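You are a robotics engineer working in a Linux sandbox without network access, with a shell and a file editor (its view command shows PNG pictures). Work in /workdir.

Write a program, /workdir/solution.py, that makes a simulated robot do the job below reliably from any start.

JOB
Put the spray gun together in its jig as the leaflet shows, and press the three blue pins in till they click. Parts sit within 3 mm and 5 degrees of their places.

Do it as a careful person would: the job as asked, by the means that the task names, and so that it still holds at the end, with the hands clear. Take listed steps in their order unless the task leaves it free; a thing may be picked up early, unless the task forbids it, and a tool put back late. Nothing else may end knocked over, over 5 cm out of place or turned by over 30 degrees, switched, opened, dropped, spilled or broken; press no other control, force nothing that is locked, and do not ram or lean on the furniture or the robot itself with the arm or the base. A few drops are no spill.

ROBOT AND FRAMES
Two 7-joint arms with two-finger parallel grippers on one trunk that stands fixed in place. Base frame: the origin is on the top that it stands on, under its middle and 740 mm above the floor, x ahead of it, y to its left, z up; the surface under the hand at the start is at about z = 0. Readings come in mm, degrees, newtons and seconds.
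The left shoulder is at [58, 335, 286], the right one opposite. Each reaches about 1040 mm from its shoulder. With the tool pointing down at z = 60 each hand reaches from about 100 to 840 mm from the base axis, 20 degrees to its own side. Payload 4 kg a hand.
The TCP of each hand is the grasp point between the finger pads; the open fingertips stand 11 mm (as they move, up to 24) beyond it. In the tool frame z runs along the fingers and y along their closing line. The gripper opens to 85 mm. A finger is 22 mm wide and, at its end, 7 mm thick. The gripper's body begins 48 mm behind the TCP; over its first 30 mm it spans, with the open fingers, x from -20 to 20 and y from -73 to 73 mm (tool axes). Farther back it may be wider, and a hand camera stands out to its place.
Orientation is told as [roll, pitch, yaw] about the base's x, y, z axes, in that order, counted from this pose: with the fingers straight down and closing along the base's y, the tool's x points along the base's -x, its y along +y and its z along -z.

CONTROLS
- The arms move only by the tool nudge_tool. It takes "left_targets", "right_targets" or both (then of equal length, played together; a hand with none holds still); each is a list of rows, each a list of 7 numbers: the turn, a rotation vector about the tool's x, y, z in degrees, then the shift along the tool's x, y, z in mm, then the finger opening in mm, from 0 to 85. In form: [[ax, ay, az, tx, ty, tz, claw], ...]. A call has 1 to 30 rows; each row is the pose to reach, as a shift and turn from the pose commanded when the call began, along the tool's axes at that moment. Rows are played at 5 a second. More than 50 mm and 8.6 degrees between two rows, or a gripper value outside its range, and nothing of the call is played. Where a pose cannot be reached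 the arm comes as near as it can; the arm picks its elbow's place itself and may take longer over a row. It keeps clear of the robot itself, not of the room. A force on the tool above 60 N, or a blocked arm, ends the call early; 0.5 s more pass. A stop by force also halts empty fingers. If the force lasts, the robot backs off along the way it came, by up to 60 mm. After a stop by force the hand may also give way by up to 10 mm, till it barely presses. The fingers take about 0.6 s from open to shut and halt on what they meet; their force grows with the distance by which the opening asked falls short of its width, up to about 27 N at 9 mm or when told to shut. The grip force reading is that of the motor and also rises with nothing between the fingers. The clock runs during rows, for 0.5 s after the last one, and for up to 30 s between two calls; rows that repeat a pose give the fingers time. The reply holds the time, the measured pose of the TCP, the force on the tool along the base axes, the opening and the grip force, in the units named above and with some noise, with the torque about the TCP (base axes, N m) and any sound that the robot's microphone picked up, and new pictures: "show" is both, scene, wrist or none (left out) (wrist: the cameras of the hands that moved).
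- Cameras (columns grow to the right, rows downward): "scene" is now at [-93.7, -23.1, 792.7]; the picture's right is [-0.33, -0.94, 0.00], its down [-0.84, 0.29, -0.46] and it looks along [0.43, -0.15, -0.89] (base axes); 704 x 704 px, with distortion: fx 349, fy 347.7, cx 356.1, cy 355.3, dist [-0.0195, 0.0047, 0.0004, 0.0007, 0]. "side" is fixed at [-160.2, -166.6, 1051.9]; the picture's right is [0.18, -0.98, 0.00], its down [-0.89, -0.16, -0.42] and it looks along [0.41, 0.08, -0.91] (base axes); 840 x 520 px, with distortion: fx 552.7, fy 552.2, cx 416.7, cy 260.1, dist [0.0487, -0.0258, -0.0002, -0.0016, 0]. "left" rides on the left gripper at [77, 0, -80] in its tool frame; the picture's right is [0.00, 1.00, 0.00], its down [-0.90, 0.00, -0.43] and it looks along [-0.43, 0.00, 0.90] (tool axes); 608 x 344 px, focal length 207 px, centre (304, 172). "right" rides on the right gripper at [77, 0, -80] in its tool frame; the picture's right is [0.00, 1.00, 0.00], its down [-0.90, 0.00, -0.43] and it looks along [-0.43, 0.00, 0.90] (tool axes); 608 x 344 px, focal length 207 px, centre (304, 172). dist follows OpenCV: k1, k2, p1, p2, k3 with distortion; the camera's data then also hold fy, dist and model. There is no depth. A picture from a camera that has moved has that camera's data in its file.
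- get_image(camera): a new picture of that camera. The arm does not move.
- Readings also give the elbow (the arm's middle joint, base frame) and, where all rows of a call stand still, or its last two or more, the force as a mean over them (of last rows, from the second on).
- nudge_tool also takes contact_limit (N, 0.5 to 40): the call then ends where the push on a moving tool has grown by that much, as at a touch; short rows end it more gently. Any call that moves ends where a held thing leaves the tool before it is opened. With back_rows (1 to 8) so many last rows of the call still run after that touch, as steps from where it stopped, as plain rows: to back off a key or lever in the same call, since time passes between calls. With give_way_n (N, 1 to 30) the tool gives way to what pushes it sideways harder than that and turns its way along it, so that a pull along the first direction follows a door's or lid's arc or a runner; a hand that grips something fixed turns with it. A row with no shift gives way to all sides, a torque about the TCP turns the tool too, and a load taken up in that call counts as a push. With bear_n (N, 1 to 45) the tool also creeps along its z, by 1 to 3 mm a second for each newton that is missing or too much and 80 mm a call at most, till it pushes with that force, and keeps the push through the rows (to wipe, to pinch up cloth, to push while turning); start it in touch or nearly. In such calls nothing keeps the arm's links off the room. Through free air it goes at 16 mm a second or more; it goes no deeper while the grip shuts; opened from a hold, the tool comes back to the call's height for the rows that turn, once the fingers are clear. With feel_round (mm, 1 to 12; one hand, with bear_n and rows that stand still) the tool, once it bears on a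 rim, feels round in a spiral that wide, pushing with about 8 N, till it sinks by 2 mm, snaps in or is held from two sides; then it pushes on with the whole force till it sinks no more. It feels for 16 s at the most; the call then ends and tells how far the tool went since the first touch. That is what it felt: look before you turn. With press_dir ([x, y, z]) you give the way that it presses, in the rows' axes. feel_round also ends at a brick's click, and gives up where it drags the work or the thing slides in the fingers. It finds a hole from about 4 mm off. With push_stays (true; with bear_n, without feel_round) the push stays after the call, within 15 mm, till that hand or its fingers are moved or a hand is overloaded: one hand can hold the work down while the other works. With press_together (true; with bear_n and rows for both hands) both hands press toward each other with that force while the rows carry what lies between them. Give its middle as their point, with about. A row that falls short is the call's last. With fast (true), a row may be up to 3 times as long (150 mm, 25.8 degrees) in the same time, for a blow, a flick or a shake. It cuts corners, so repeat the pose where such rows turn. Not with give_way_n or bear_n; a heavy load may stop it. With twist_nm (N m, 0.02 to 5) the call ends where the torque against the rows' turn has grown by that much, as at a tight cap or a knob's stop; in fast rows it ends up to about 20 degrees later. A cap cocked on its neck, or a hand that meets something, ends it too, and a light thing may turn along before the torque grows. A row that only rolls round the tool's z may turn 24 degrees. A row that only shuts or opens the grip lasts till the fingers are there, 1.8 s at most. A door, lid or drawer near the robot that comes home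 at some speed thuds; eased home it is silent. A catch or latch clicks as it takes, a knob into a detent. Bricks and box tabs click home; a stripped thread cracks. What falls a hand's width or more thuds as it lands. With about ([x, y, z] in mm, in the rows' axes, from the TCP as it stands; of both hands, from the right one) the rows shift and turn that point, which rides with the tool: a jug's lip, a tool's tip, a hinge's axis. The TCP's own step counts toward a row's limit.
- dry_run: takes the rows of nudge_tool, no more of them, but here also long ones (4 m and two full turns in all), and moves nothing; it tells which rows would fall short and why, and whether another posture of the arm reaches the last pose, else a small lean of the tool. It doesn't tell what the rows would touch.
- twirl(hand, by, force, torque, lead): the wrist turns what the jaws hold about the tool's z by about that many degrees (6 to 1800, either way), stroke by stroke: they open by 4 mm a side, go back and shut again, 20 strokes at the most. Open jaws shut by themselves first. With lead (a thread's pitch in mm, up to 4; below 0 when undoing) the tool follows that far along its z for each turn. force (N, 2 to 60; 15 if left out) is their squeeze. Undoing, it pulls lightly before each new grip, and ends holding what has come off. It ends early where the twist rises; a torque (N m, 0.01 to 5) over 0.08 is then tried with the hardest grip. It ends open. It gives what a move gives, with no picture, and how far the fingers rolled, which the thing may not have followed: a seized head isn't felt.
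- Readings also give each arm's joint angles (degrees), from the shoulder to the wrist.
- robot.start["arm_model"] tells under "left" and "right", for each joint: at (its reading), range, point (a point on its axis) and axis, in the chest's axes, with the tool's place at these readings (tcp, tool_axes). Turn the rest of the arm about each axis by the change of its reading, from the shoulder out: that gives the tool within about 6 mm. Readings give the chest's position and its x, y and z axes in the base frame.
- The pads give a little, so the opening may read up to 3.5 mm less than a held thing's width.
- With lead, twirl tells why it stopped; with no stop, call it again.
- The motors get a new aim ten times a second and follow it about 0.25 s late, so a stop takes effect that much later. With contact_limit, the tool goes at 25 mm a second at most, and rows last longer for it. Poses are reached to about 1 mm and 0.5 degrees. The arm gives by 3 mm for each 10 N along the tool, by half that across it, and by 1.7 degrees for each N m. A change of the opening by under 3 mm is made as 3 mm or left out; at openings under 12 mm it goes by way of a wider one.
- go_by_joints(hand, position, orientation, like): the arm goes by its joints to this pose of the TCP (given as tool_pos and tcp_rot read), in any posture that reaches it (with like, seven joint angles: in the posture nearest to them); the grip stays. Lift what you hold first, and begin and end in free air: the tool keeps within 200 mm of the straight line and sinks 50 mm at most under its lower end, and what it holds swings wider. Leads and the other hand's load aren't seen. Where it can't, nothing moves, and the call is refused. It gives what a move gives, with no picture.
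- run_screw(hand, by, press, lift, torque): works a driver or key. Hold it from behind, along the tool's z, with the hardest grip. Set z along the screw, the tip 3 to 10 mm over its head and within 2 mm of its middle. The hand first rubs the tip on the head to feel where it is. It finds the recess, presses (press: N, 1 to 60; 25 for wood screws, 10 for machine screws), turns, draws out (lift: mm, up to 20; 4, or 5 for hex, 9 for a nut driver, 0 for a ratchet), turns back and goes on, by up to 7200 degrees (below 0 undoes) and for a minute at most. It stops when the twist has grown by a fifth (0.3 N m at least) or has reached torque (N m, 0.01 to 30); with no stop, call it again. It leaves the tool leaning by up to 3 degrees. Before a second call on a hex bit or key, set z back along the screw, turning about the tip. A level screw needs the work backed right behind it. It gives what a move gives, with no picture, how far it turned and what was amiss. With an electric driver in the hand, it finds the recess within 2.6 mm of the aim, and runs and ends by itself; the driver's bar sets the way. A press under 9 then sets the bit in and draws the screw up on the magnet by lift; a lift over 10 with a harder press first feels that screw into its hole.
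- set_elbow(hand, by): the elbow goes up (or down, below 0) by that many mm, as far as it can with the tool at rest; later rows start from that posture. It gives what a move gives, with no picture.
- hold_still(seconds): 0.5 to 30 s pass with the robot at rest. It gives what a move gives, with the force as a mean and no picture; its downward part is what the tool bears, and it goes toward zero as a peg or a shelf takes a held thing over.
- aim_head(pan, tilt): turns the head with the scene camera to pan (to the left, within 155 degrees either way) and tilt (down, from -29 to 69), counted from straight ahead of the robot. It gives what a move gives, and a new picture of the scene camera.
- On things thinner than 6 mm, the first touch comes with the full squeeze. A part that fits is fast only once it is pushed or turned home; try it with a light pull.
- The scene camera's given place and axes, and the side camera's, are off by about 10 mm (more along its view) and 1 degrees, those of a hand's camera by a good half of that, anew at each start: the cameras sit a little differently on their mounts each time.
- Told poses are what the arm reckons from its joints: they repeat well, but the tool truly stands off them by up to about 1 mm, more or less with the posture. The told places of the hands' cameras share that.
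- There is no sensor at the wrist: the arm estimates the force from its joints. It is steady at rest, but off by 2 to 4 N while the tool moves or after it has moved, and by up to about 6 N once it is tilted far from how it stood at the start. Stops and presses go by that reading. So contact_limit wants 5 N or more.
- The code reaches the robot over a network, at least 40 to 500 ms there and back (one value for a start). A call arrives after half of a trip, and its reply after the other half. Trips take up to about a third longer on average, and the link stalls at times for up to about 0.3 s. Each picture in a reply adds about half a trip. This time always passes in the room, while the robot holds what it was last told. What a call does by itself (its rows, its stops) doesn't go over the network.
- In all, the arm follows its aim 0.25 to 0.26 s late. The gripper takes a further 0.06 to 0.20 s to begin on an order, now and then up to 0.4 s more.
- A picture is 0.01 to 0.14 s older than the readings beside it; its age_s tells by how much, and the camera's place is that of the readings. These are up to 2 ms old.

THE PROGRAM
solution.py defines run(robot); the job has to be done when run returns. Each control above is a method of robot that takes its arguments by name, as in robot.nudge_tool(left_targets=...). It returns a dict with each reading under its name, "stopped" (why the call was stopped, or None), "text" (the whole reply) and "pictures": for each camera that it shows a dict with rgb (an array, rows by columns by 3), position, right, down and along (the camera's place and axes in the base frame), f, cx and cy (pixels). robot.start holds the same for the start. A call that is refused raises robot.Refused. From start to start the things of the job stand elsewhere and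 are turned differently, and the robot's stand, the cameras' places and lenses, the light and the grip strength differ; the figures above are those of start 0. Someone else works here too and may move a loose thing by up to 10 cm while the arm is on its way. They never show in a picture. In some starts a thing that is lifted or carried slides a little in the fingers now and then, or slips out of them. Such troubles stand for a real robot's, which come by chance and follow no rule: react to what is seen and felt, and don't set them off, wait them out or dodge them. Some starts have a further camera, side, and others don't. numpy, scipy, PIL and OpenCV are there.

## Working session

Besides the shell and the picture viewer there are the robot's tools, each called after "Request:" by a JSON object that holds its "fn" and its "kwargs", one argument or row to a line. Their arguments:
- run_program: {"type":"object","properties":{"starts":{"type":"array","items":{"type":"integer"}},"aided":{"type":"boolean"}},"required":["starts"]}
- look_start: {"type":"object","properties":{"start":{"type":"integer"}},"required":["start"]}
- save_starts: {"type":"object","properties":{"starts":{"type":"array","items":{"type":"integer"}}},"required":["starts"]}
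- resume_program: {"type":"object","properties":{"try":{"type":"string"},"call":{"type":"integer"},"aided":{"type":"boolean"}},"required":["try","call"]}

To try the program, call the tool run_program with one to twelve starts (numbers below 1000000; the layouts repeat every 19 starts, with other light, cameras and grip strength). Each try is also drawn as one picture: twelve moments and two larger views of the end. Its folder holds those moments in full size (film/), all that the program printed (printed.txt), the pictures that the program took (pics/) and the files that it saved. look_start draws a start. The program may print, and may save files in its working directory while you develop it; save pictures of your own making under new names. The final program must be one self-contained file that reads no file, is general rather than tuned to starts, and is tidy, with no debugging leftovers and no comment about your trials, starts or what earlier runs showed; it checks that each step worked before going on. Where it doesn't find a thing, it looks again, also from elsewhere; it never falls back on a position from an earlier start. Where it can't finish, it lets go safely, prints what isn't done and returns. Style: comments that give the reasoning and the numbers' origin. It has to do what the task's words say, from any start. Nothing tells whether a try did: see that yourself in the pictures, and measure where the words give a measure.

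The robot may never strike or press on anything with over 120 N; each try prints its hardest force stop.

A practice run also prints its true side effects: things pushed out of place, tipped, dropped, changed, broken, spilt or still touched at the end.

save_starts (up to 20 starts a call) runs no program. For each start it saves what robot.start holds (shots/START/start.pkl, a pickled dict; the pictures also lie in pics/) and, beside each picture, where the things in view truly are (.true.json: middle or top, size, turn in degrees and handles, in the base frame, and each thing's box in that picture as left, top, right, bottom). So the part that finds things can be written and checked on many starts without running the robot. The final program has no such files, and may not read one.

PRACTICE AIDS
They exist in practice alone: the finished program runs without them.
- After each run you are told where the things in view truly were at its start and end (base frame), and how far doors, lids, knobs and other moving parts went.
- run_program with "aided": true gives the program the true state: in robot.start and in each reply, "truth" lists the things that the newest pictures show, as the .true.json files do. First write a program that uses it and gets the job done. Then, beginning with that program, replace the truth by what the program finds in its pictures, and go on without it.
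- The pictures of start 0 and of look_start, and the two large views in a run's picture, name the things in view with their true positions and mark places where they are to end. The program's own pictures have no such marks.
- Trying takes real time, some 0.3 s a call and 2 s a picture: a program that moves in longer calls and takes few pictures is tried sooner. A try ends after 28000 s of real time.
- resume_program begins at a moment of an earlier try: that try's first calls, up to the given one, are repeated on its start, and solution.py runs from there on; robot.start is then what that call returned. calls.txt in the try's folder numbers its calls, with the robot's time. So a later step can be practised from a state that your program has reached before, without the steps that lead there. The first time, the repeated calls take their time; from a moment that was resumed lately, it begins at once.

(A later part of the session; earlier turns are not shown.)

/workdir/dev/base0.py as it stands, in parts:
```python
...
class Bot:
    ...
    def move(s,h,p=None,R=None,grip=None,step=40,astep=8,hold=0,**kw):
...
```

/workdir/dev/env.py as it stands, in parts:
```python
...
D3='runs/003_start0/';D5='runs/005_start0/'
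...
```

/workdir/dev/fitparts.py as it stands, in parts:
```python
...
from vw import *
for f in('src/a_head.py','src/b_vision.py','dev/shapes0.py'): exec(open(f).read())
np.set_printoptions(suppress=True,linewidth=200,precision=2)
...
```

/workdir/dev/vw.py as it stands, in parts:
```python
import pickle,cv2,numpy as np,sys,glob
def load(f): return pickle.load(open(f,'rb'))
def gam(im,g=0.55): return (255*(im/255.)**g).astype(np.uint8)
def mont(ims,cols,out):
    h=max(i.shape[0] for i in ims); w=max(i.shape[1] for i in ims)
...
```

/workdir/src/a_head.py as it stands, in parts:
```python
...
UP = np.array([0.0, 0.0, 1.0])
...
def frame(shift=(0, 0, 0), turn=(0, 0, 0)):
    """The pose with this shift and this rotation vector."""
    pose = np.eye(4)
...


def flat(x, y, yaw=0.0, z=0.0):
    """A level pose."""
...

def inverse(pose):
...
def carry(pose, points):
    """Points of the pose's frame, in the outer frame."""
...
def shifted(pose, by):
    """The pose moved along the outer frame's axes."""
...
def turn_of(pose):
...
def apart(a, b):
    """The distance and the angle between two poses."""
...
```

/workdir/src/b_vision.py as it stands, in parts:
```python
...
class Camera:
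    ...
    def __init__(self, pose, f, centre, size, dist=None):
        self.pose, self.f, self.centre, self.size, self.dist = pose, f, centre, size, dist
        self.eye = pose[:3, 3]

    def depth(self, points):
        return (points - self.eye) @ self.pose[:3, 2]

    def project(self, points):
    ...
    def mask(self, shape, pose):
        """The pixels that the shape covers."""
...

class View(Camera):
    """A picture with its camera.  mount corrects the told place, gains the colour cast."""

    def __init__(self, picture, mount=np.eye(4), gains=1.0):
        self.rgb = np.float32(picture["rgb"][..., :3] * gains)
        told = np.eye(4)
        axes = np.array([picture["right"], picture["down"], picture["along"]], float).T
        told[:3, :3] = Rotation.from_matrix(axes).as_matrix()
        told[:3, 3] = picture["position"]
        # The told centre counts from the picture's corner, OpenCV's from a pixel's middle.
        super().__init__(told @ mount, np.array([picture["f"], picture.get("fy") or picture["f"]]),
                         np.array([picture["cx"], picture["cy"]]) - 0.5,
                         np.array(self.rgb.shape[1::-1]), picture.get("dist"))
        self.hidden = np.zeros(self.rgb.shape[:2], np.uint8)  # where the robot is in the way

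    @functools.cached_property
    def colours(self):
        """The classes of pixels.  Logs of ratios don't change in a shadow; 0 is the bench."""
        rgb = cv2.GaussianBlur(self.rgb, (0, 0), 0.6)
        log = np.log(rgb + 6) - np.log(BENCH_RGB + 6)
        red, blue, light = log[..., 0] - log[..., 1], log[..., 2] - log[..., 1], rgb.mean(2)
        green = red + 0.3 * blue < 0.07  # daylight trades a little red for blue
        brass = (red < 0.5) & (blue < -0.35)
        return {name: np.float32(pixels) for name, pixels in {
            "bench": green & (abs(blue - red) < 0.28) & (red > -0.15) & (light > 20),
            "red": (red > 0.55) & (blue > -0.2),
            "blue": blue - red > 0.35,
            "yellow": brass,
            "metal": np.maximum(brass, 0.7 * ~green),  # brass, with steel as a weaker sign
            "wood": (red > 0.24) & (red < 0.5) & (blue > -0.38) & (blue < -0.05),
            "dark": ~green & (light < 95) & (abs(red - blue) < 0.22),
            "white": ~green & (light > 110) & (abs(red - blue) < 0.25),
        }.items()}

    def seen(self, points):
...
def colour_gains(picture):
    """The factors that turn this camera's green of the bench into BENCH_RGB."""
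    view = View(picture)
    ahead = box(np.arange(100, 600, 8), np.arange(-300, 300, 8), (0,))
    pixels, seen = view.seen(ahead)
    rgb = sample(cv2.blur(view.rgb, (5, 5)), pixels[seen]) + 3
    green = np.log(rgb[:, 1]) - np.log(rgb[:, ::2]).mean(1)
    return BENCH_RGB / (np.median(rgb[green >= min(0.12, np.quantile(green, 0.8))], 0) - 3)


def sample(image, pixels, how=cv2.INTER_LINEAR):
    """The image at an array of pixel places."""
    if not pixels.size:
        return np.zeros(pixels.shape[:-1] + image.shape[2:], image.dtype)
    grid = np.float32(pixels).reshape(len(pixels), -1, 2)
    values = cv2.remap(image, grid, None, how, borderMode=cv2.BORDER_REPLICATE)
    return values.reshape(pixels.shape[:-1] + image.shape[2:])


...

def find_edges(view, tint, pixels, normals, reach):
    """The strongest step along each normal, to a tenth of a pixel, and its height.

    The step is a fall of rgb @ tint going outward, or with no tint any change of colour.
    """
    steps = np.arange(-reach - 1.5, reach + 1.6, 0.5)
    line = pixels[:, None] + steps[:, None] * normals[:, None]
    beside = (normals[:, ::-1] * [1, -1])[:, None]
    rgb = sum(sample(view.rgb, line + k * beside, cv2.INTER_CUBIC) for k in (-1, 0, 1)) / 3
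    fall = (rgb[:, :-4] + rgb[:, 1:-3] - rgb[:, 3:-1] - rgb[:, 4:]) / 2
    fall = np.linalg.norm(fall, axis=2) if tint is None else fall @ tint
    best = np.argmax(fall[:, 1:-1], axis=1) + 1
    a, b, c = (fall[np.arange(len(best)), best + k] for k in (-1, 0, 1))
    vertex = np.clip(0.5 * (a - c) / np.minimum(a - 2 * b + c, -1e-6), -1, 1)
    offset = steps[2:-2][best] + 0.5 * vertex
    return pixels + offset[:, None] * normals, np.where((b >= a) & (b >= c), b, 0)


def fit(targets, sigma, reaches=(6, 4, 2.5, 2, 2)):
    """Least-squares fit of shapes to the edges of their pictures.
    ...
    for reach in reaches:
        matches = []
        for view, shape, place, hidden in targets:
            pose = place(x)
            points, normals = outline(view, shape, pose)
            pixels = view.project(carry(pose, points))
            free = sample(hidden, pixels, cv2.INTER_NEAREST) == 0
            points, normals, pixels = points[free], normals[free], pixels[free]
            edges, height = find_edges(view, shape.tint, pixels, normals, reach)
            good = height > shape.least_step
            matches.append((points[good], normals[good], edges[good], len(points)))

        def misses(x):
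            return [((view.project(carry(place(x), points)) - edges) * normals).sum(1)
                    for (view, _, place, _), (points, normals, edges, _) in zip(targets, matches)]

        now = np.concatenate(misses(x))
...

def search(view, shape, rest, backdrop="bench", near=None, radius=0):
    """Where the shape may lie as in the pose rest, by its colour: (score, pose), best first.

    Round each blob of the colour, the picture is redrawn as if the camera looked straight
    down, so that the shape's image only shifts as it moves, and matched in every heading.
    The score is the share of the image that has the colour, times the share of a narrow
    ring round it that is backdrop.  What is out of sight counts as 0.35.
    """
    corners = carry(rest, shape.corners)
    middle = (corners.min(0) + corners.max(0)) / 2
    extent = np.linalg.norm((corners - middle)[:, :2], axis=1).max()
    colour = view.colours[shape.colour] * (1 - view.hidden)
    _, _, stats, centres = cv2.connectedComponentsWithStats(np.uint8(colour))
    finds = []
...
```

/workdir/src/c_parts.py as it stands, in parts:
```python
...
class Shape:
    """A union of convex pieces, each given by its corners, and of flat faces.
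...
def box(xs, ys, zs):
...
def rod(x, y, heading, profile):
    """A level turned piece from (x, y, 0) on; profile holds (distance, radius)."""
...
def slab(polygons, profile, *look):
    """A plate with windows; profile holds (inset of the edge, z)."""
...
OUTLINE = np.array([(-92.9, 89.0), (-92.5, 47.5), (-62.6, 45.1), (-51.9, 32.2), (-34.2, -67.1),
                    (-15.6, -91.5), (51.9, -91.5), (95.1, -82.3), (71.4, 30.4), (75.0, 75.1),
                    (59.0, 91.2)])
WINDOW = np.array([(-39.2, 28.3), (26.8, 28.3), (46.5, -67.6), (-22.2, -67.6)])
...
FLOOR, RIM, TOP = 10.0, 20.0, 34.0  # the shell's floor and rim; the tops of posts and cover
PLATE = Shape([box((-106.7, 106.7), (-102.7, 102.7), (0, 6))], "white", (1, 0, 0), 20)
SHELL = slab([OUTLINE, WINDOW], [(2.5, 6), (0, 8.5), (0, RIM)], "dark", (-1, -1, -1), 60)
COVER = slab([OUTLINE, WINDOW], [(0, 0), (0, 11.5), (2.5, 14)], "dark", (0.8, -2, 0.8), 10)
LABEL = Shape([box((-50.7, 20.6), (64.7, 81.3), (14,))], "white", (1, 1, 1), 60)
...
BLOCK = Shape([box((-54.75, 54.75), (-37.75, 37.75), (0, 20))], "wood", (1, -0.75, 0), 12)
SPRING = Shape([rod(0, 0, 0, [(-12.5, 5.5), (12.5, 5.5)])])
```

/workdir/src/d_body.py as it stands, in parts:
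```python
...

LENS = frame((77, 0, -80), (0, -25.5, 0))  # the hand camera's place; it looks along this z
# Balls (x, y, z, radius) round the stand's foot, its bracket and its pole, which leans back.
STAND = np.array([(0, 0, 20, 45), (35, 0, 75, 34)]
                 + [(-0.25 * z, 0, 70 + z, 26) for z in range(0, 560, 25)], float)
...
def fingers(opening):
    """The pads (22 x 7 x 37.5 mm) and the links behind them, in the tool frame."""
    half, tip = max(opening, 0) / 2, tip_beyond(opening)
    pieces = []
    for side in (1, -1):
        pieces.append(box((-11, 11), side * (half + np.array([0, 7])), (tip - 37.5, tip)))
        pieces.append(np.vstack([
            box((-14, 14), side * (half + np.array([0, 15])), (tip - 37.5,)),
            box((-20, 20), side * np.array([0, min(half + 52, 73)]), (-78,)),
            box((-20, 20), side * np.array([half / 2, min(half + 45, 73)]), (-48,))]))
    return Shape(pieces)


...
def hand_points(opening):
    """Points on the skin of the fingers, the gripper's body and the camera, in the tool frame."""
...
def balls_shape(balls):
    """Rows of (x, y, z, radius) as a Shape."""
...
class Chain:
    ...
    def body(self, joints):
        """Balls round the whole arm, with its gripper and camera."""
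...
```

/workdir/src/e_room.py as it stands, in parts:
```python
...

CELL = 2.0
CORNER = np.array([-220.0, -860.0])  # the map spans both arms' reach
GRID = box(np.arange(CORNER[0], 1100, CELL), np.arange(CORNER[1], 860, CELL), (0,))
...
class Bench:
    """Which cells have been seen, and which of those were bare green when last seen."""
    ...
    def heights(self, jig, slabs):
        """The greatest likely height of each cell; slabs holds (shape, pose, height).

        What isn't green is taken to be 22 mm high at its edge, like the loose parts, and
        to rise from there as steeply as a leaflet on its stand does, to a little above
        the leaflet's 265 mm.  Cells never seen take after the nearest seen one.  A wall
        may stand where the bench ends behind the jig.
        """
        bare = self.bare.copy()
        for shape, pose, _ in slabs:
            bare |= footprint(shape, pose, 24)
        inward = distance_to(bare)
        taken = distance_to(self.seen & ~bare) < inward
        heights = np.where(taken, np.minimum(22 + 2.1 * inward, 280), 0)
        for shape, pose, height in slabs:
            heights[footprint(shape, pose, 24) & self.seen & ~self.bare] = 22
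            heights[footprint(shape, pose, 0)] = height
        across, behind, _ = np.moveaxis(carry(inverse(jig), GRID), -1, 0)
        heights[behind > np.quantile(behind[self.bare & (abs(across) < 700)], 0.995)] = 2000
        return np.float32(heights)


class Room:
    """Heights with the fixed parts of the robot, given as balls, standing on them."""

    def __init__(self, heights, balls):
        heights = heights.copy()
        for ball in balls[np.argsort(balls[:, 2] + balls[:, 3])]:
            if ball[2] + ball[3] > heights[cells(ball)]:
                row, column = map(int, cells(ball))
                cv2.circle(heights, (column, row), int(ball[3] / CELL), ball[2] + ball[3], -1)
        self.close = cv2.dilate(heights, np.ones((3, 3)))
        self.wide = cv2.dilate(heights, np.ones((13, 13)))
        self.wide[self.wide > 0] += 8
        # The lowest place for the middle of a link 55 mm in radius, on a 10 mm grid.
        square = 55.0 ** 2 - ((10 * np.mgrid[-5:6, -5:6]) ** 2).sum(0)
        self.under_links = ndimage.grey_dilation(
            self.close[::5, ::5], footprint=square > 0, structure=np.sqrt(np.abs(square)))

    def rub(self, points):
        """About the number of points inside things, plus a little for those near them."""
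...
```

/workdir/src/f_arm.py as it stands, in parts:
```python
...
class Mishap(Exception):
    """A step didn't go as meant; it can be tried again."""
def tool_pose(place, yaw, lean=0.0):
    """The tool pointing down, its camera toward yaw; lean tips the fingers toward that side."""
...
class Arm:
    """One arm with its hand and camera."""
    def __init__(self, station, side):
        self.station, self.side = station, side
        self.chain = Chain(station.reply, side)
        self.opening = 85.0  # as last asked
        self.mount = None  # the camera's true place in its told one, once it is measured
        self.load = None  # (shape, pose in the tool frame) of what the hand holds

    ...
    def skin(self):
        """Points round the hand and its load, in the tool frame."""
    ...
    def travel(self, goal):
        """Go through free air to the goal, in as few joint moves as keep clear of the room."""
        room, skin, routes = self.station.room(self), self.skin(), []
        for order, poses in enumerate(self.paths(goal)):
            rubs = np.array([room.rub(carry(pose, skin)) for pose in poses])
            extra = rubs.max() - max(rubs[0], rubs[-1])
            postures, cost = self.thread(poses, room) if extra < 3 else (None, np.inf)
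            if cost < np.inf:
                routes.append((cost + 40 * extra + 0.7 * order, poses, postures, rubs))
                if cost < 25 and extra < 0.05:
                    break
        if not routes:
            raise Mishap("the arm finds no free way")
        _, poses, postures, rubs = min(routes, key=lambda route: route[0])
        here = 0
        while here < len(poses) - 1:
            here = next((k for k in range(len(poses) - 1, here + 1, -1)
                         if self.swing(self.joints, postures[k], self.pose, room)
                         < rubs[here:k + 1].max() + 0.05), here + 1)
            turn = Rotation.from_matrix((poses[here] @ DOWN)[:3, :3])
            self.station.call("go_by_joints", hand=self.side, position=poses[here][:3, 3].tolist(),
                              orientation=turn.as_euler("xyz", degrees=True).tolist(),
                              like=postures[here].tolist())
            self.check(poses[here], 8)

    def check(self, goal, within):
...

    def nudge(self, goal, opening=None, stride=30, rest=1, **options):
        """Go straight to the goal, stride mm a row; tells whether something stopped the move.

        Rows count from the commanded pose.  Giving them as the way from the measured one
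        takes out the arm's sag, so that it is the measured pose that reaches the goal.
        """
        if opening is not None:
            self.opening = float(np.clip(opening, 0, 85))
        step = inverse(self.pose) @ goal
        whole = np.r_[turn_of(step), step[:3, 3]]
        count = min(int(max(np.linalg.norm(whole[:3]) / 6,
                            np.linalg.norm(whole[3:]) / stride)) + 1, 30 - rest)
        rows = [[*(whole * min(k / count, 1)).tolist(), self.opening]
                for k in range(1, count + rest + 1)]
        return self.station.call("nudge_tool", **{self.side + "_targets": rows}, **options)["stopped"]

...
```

View /workdir/tmp/a.png

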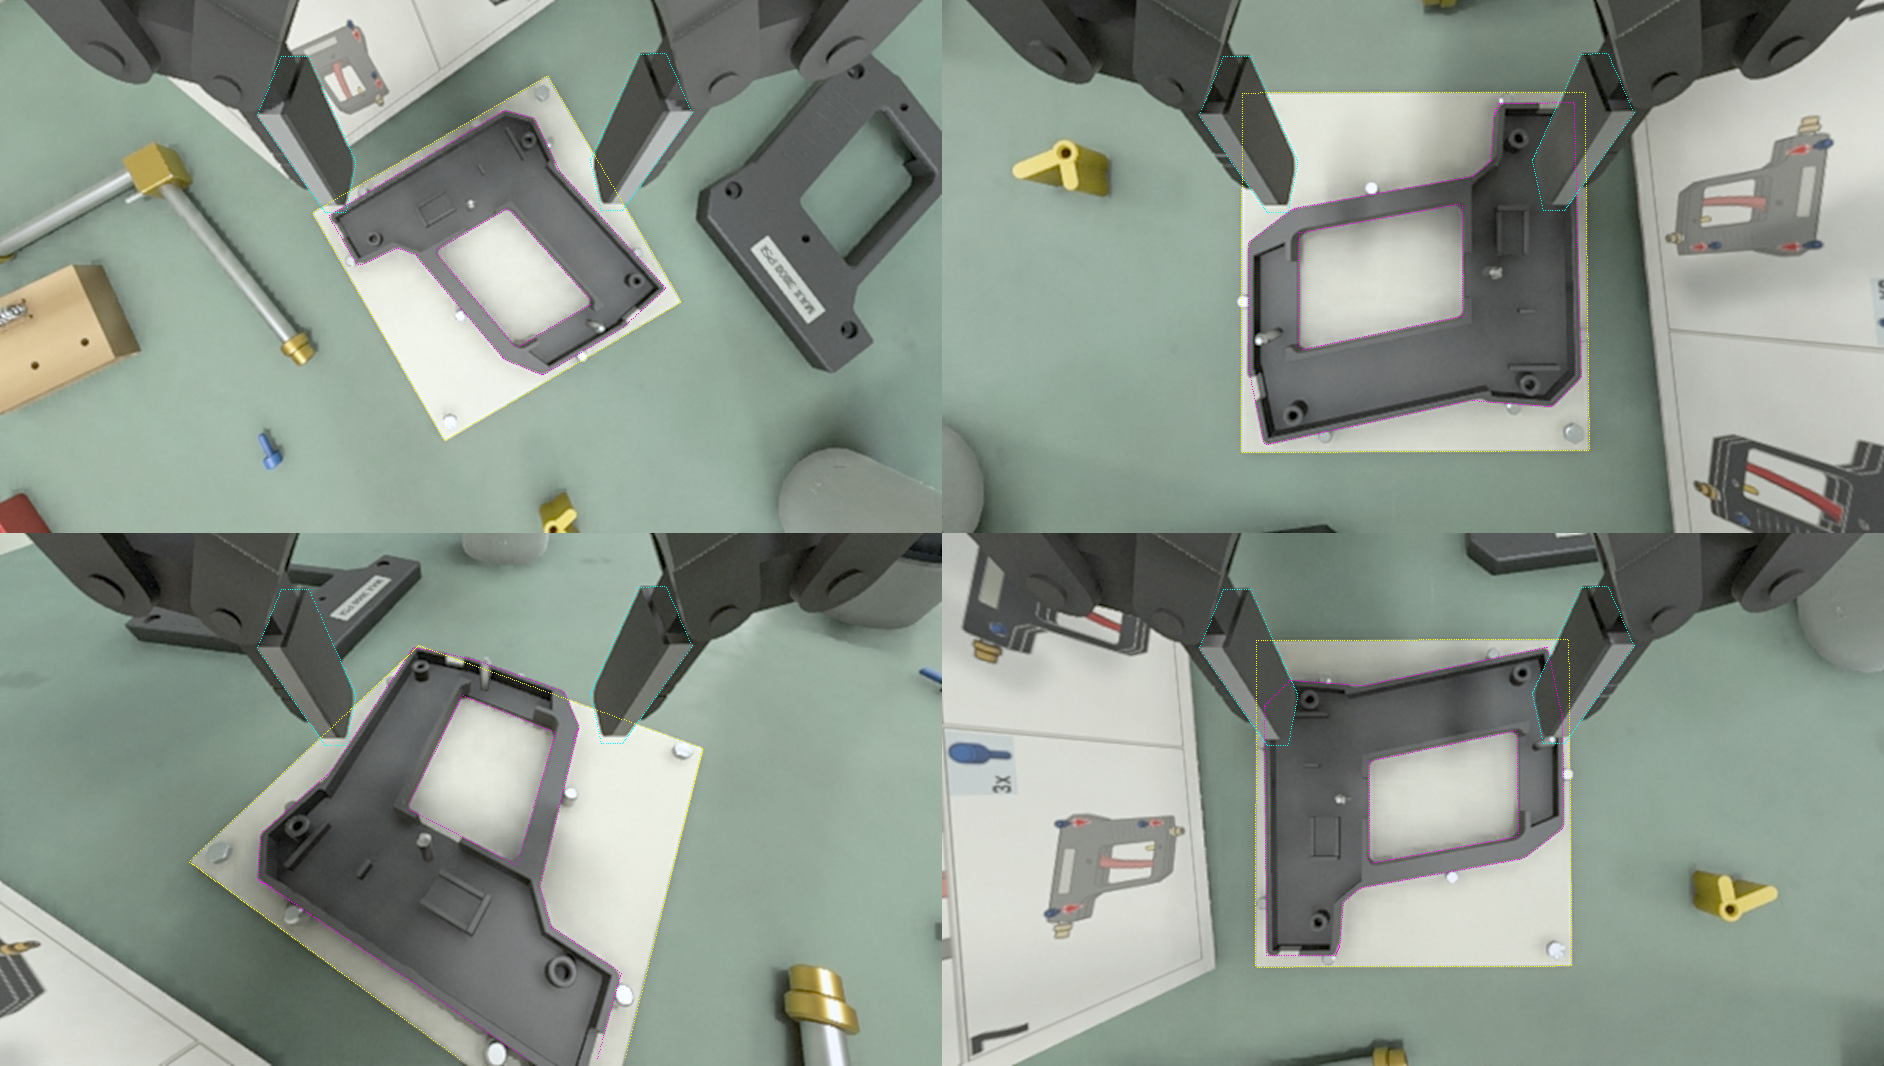

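```bash
cd /workdir && cat > dev/t_spr.py <<'EOF'
exec(open('dev/env.py').read())
for n in range(19):
    T={}
    for f in glob.glob(f'shots/{n}/pics/*.true.json')+glob.glob(f'shots/{n}/*.true.json'):
        J=json.load(open(f)); J=J if isinstance(J,list) else J.get('things',J)
        for t in J: T[t['name']]=t
    if 'parts block' in T and 'trigger spring' in T:
        b,s=T['parts block'],T['trigger spring']
        print(n,carry(inverse(flat(*b['centre'][:2],b['yaw'])),s['centre']),s['yaw']-b['yaw'],s.get('size'))
ims=[]
for f in sorted(glob.glob(D3+'spring*.pkl')+glob.glob(D5+'spring*.pkl')):
    d=load(f); v=View(d,M0); c=v.project(np.array([508.,133,25.]))
    x,y=int(c[0]),int(c[1]); r=int(207*32/v.depth(np.array([508.,133,25.])))
    im=d['rgb'][max(y-r,0):y+r,max(x-r,0):x+r,::-1]
    if im.size: ims.append(gam(cv2.resize(im,(380,380),interpolation=cv2.INTER_CUBIC),.7))
mont(ims,5,'tmp/a.png')
EOF
python3 dev/t_spr.py
```

```text
0 [ 0.07 22.09 25.  ] 0.0 [25.0, 11.0, 11.0]
1 [ 0.23 22.02 25.  ] 0.0 [25.0, 11.0, 11.0]
2 [-0.22 22.13 25.  ] 0.0 [25.0, 11.0, 11.0]
3 [ 0.17 22.14 25.  ] 0.0 [25.0, 11.0, 11.0]
5 [ 0.68 21.92 25.  ] 0.0 [25.0, 11.0, 11.0]
6 [ 0. 22. 25.] 0.0 [25.0, 11.0, 11.0]
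7 [ 0. 22. 25.] 0.0 [25.0, 11.0, 11.0]
8 [-0.61 22.35 25.  ] 0.0 [25.0, 11.0, 11.0]
9 [-0.51 22.35 25.  ] 0.0 [25.0, 11.0, 11.0]
12 [ 0.15 21.59 25.  ] 0.0 [25.0, 11.0, 11.0]
13 [-0.07 22.09 25.  ] 0.0 [25.0, 11.0, 11.0]
14 [-0.38 22.   25.  ] 0.0 [25.0, 11.0, 11.0]
15 [ 0.54 22.02 25.  ] 0.0 [25.0, 11.0, 11.0]
16 [ 0.15 22.02 25.  ] 0.0 [25.0, 11.0, 11.0]
17 [ 0.15 22.02 25.  ] 0.0 [25.0, 11.0, 11.0]
18 [ 0.15 22.02 25.  ] 0.0 [25.0, 11.0, 11.0]
```

View /workdir/tmp/a.png

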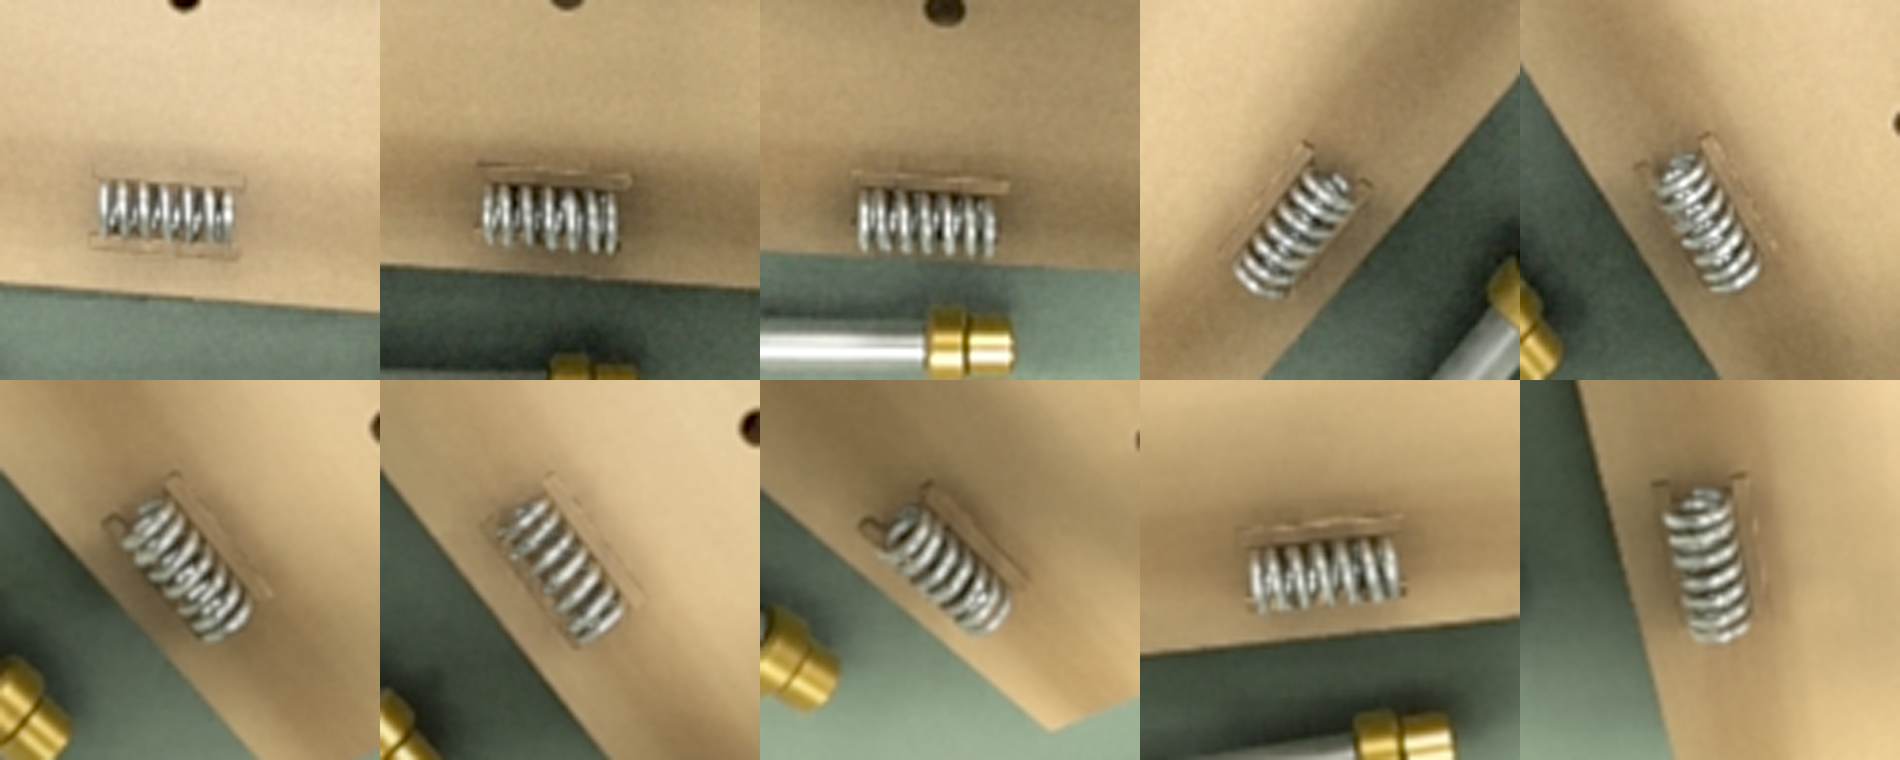

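```bash
cd /workdir && python3 - <<'EOF'
import re
def sub(f,a,b,n=1):
    s=open(f).read(); assert a in s,(f,a); open(f,'w').write(s.replace(a,b,n))
# --- vision
sub('src/b_vision.py','''class View(Camera):
    """A picture with its camera.  mount corrects the told place, gains the colour cast."""

    def __init__(self, picture, mount=np.eye(4), gains=1.0):
        self.rgb = np.float32(picture["rgb"][..., :3] * gains)
        told = np.eye(4)
        axes = np.array([picture["right"], picture["down"], picture["along"]], float).T
        told[:3, :3] = Rotation.from_matrix(axes).as_matrix()
        told[:3, 3] = picture["position"]
        # The told centre counts from the picture's corner, OpenCV's from a pixel's middle.
        super().__init__(told @ mount, np.array([picture["f"], picture.get("fy") or picture["f"]]),
''','''def told_pose(picture):
    axes = np.array([picture["right"], picture["down"], picture["along"]], float).T
    return frame(picture["position"], Rotation.from_matrix(axes).as_rotvec(degrees=True))


class View(Camera):
    """A picture, with the pose of its camera; gains takes out the colour cast."""

    def __init__(self, picture, pose, gains=1.0):
        self.rgb = np.float32(picture["rgb"][..., :3] * gains)
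        # The told centre counts from the picture's corner, OpenCV's from a pixel's middle.
        super().__init__(pose, np.array([picture["f"], picture.get("fy") or picture["f"]]),
''')
sub('src/b_vision.py','view = View(picture)\n','view = View(picture, told_pose(picture))\n')
sub('src/b_vision.py','''        self.pose, self.f, self.centre, self.size, self.dist = pose, f, centre, size, dist
        self.eye = pose[:3, 3]
''','''        self.pose, self.f, self.centre, self.size, self.dist = pose, f, centre, size, dist

    @property
    def eye(self):
        return self.pose[:3, 3]
''')
sub('src/b_vision.py','''        return {name: np.float32(pixels) for name, pixels in {''','''        white = ~green & (light > 110) & (abs(red - blue) < 0.25)
        coil = fill_gaps(np.uint8(white))
        return {name: np.float32(pixels) for name, pixels in {''')
sub('src/b_vision.py','''            "white": ~green & (light > 110) & (abs(red - blue) < 0.25),
        }.items()}
''','''            "white": white,
            "coil": coil,
            "no coil": 1 - coil,
        }.items()}

    @functools.cached_property
    def filled(self):
        return fill_gaps(self.rgb)
''')
sub('src/b_vision.py','''def sample(image''','''def fill_gaps(image):
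    """The image with the dark gaps of a coil closed; they are 4 px wide at the most."""
    return cv2.morphologyEx(image, cv2.MORPH_CLOSE,
                            cv2.getStructuringElement(cv2.MORPH_ELLIPSE, (7, 7)))


def sample(image''')
sub('src/b_vision.py','def find_edges(view, tint, pixels','def find_edges(image, tint, pixels')
sub('src/b_vision.py','sample(view.rgb, line + k','sample(image, line + k')
sub('src/b_vision.py','''            edges, height = find_edges(view, shape.tint''','''            image = view.filled if shape.colour == "coil" else view.rgb
            edges, height = find_edges(image, shape.tint''')
sub('src/b_vision.py','shares\n\n\n\n\ndef search','shares\n\n\ndef search')
# --- parts
sub('src/c_parts.py','''SPRING = Shape([rod(0, 0, 0, [(-12.5, 5.5), (12.5, 5.5)])])''','''SPRING = Shape([rod(0, 0, 0, [(-12.3, 5.3), (12.3, 5.3)])], "coil", None, 25)''')
sub('src/c_parts.py','''COVER = slab(''','''GUN = slab([OUTLINE, WINDOW], [(2.5, 6), (0, 8.5), (0, 31.5), (2.5, TOP)], "dark", (-1, -1, -1), 60)
COVER = slab(''')
# --- body
sub('src/d_body.py','''LENS = frame((77, 0, -80), (0, -25.5, 0))  # the hand camera's place; it looks along this z''','''LENS = frame((77, 0, -80), (0, -25.5, 0)) @ flat(0, 0, 90)  # the hand camera, as it is told''')
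sub('src/d_body.py','''        pieces.append(np.vstack([
''','''        pieces.append(box((-10, 10), side * (half + np.array([3, 12])), (tip - 37.5, tip - 9)))
        pieces.append(np.vstack([
''')
# --- room
sub('src/e_room.py','''    def __init__(self, heights, balls):
        heights = heights.copy()
''','''    def __init__(self, heights, balls, floor):
        heights = np.maximum(heights, np.float32(floor))
''')
# --- arm
s=open('src/f_arm.py').read()
i=s.index('    def nudge(self')
s=s[:i]+'''    def nudge(self, *legs, **options):
        """Go along straight legs, each (goal, opening, mm a row); tells what stopped the move."""
        rows, last = [], self.aim
        for goal, opening, stride in legs:
            step = inverse(last) @ goal
            distance, angle = apart(last, goal)
            for share in np.linspace(0, 1, int(max(distance / stride, angle / 6)) + 2)[1:]:
                row = inverse(self.aim) @ last @ frame(share * step[:3, 3], share * turn_of(step))
                rows.append([*turn_of(row).tolist(), *row[:3, 3].tolist(), float(opening)])
            last, self.opening = goal, opening
        reply = self.station.call("nudge_tool", **{self.side + "_targets": rows + rows[-1:]}, **options)
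        self.arrive(last)
        return reply["stopped"]

    def arrive(self, goal):
        """Rows count from the commanded pose: the goal, unless the arm ended elsewhere."""
        missed = self.station.reply["stopped"] or apart(self.pose, goal)[0] > 3
        self.aim = self.pose if missed else goal

    def glide(self, goal, opening=None, stride=25):
        """A short straight move that should meet nothing."""
        self.nudge((goal, self.opening if opening is None else opening, stride))
        self.check(goal, 4)

    def set_fingers(self, opening):
        self.nudge((self.aim, opening, 1))
'''
s=s.replace('''            self.check(poses[here], 8)''','''            self.arrive(poses[here])
            self.check(poses[here], 8)''')
s=s.replace('''        self.opening = 85.0  # as last asked
''','''        self.aim, self.opening = self.pose, 85.0  # as last commanded
''')
s=s.replace("room, skin, routes = self.station.room(self), self.skin(), []","room, skin, routes = self.station.room(self, LOOSE), self.skin(), []")
open('src/f_arm.py','w').write(s)
sub('src/e_room.py','CELL = 2.0\n','LOOSE = 22.0  # no loose part is higher; one may have been put anywhere\nCELL = 2.0\n')
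s=open('src/e_room.py').read().replace('np.minimum(22 + 2.1','np.minimum(LOOSE + 2.1').replace('~self.bare] = 22','~self.bare] = LOOSE'); open('src/e_room.py','w').write(s)
EOF
cat > src/h_station.py <<'EOF'


# ----------------------------------------------------------------------------
# The workplace: looking, and what is known of it.
# ----------------------------------------------------------------------------

JIG = Shape([box((-107, 107), (-103, 103), (0, TOP))])


class Station:
    """The robot, the last reply from it, and what its cameras have shown."""

    def __init__(self, robot):
        self.robot, self.reply = robot, robot.start
        self.gains = {name: colour_gains(robot.start["pictures"][name])
                      for name in ("scene", "left", "right")}
        self.arms = [Arm(self, "right"), Arm(self, "left")]
        self.bench = Bench()
        self.scene_mount = np.eye(4)
        self.jig = None  # the pose of the gun's frame
        self.case = SHELL  # what lies in the jig
        self.fitted = []  # (shape, pose in the jig's frame) of the parts that are in place
        self.slabs = {}  # shape: (pose, height) of the wide low things that are known
        self.overviews = []  # pictures of much of the bench, the newest first
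        self.heights = None
        self.parked = set()

    def call(self, control, **arguments):
        try:
            self.reply = {**self.reply, **getattr(self.robot, control)(**arguments)}
        except self.robot.Refused as why:
            raise Mishap(f"{control} was refused: {why}") from None
        return self.reply

    def room(self, arm=None, floor=0):
        """The obstacles; for an arm that is about to move, with the other arm among them."""
        if self.heights is None:
            slabs = [(shape, *rest) for shape, rest in self.slabs.items()]
            self.heights = self.bench.heights(self.jig, slabs + [(JIG, self.jig, TOP)])
        balls = [STAND + [0, 0, 0, 6]] + [
            other.chain.column if arm in (None, other) else other.chain.body(other.joints)
            for other in self.arms]
        return Room(self.heights, np.vstack(balls), floor)

    def take_in(self, view, **how):
        self.bench.take_in(view, **how)
        self.heights = None

    def view(self, arm=None):
        """A new picture from the arm's camera or else the head's, with the robot masked."""
        name = arm.side if arm else "scene"
        picture = self.call("get_image", camera=name)["pictures"][name]
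        # A hand camera's place is reckoned from the tool's, since it is the tool that is aimed.
        pose = (told_pose(picture) @ self.scene_mount if not arm
                else arm.pose @ LENS @ (np.eye(4) if arm.mount is None else arm.mount))
        view = View(picture, pose, self.gains[name])
        balls = np.vstack([STAND] + [other.chain.body(other.joints)[:None if other is not arm else 20]
                                     for other in self.arms])
        view.hidden = view.mask(balls_shape(balls + [0, 0, 0, 5]), np.eye(4))
        if arm:
            view.hidden |= cv2.dilate(view.mask(fingers(arm.gap), arm.pose), np.ones((5, 5)))
        return view

    def overview(self, pan, tilt):
        self.call("aim_head", pan=pan, tilt=tilt)
        view = self.view()
        self.take_in(view)
        self.overviews.insert(0, view)
        return view

    def survey(self):
        """Find the jig with the head's camera, and map the bench."""
        for least, (pan, tilt) in itertools.product((0.48, 0.41), HEAD_AIMS):
            view = self.overview(pan, tilt)
            for score, self.jig in search(view, SHELL, np.eye(4), "white")[:1]:
                if score > least:
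                    self.see_shell(view, (10, 10, 4, 0.1))
                    return
        raise Mishap("the jig isn't to be seen")

    def see_shell(self, view, sigma=(1.5, 1.5, 0.5, 0.7), hidden=0):
        """Correct the jig's pose by the outline of what is in it; tells how well that fitted.

        The height is fitted too: so the arm's own error in this posture drops out.
        """
        jig, hidden = shifted(self.jig, -self.jig[2, 3] * UP), view.hidden | hidden
        for shape, pose in self.fitted:
            hidden |= cv2.dilate(view.mask(shape, jig @ pose), np.ones((9, 9)))
        reaches = (14, 10, 7, 4, 2.5, 2) if sigma[0] > 3 else (5, 3, 2, 2)
        x, (count,), (share,) = fit([(view, self.case, lambda x: jig @ flat(*x), hidden)],
                                    sigma, reaches)
        if count > 60 and share > 0.55:
            self.jig = jig @ flat(*x)
        return share * (count > 60)

    def park(self, arm):
        """Put the hand high up on its own side, as far out as the room allows."""
        room, outward = self.room(arm), np.sign(arm.chain.shoulder[1])
        options = []
        for bearing, turn in itertools.product(range(-20, 80, 10), (180, 90, -90)):
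            spot = carry(flat(*arm.chain.shoulder[:2], outward * bearing), (330, 0, 340))
            pose = tool_pose(spot, outward * bearing + turn)
            options.append((arm.cost(pose, room, arm.skin()) - bearing / 25
                            + apart(pose, arm.pose)[1] / 200, pose))
        arm.travel(min(options, key=lambda option: option[0])[1])
        self.parked.add(arm)

    def use(self, arm):
        """Clear the other arm away, and see that this one's camera is measured."""
        for other in self.arms:
            if other is not arm and other not in self.parked:
                self.park(other)
        self.parked.discard(arm)
        if arm.mount is None:
            self.calibrate(arm)

    def lookout(self, arm, spot, distance, room, unlike=()):
        """The (cost, pose) from which the arm best looks at the spot, unlike some earlier poses."""
        options = []
        for yaw, lean, far in itertools.product(range(0, 360, 30), range(-20, 60, 15), (1, 1.35)):
            pose = tool_pose((0, 0, 0), yaw, lean)
            lens = pose @ LENS
            sight = spot - np.outer(np.linspace(70, far * distance, 12), lens[:3, 2])
            pose = shifted(pose, sight[-1] - lens[:3, 3])
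            alike = sum(max(100 - apart(pose, other)[1], 0) / 12 for other in unlike)
            cost = (abs(lean - 25) / 12 + 5 * (far - 1) + apart(pose, arm.pose)[1] / 120 + alike
                    + 2 * room.rub(sight))
            options.append((cost, pose))
        best = (np.inf, None)
        for cost, pose in sorted(options, key=lambda option: option[0]):
            if cost > best[0]:
                break
            cost += arm.cost(pose, room, hand_points(85))
            if cost < best[0]:
                best = (cost, pose)
        return best

    def look(self, arm, spot, distance, unlike=()):
        """A picture of the spot from about this distance, with the fingers out of the way."""
        _, pose = self.lookout(arm, spot, distance, self.room(arm, LOOSE), unlike)
        if pose is None:
            raise Mishap("the hand can't get to look there")
        arm.travel(pose)
        if arm.opening < 85:
            arm.set_fingers(85)
        return self.view(arm)

    def calibrate(self, arm):
        """Measure how the hand's camera sits on its mount, from four looks at the jig.

        Only one mount makes the jig stand still while the hand turns and tilts over it.
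        """
        told, poses, views = self.jig, [], []
        first = all(other.mount is None for other in self.arms)
        for distance in (260, 200, 190, 220):
            views.append(self.look(arm, self.jig[:3, 3], distance, poses))
            poses.append(arm.pose)
            if first and len(views) == 1:
                for score, pose in search(views[0], SHELL, np.eye(4), "white", told[:3, 3], 60)[:1]:
                    self.jig = pose if score > 0.4 else told
                self.see_shell(views[0], (5, 5, 4, 0.1))
        jig = shifted(self.jig, -self.jig[2, 3] * UP)

        def place(k, shape):
            # The unknowns: the mount, the jig, the shell's play on the plate, and the
            # arm's own error in each posture.
            def moved(x):
                error = x[12 + 6 * k:18 + 6 * k]
                true = views[k].pose @ frame(x[:3], x[3:6]) @ frame(error[:3], error[3:])
                return (views[k].pose @ inverse(true) @ jig @ flat(*x[6:9])
                        @ flat(*(shape is PLATE) * x[9:12]))
            return moved

        x, counts, shares = fit([(view, shape, place(k, shape), view.hidden)
                                 for k, view in enumerate(views) for shape in (self.case, PLATE)],
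                                [6] * 3 + [0.7] * 3 + [8, 8, 1.5] + [1, 1, 0.5]
                                + ([0.4] * 3 + [0.08] * 3) * 4, (16, 12, 9, 6, 4, 2.5, 2, 2))
        if np.average(shares, weights=counts) < 0.5:
            raise Mishap("the camera can't be measured against the jig")
        arm.mount, self.jig = frame(x[:3], x[3:6]), jig @ flat(*x[6:9])
        if first:
            # The head's camera is off by as much as it misplaced the jig.
            seen_from = self.overviews[0].pose
            self.scene_mount = inverse(seen_from) @ shifted(seen_from, (self.jig - told)[:3, 3])
            self.bench = Bench()
            for view in self.overviews:
                view.pose = view.pose @ self.scene_mount
                self.take_in(view)
        for view in views:
            view.pose = view.pose @ arm.mount
            self.take_in(view, radius=1.3 * view.eye[2])
        self.overviews += views
EOF
sed -i 's/^JIG = Shape.*/&\nHEAD_AIMS = [(0, 60), (-40, 55), (40, 55), (0, 35)]  # pan, tilt/' src/h_station.py
grep -n "" src/g_grips.py | sed -n 5,12p
```

```text
5:# ----------------------------------------------------------------------------
6:
7:Grip = collections.namedtuple("Grip", "pose width opening cost")
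8:# edges: the shapes that are fitted.  lying: the height of the origin on the bench.
9:# grips leave the fingers room in the shell; with ferry grips the part can only be moved.
10:Part = collections.namedtuple("Part", "name shape edges lying grips ferry")
11:
12:
```

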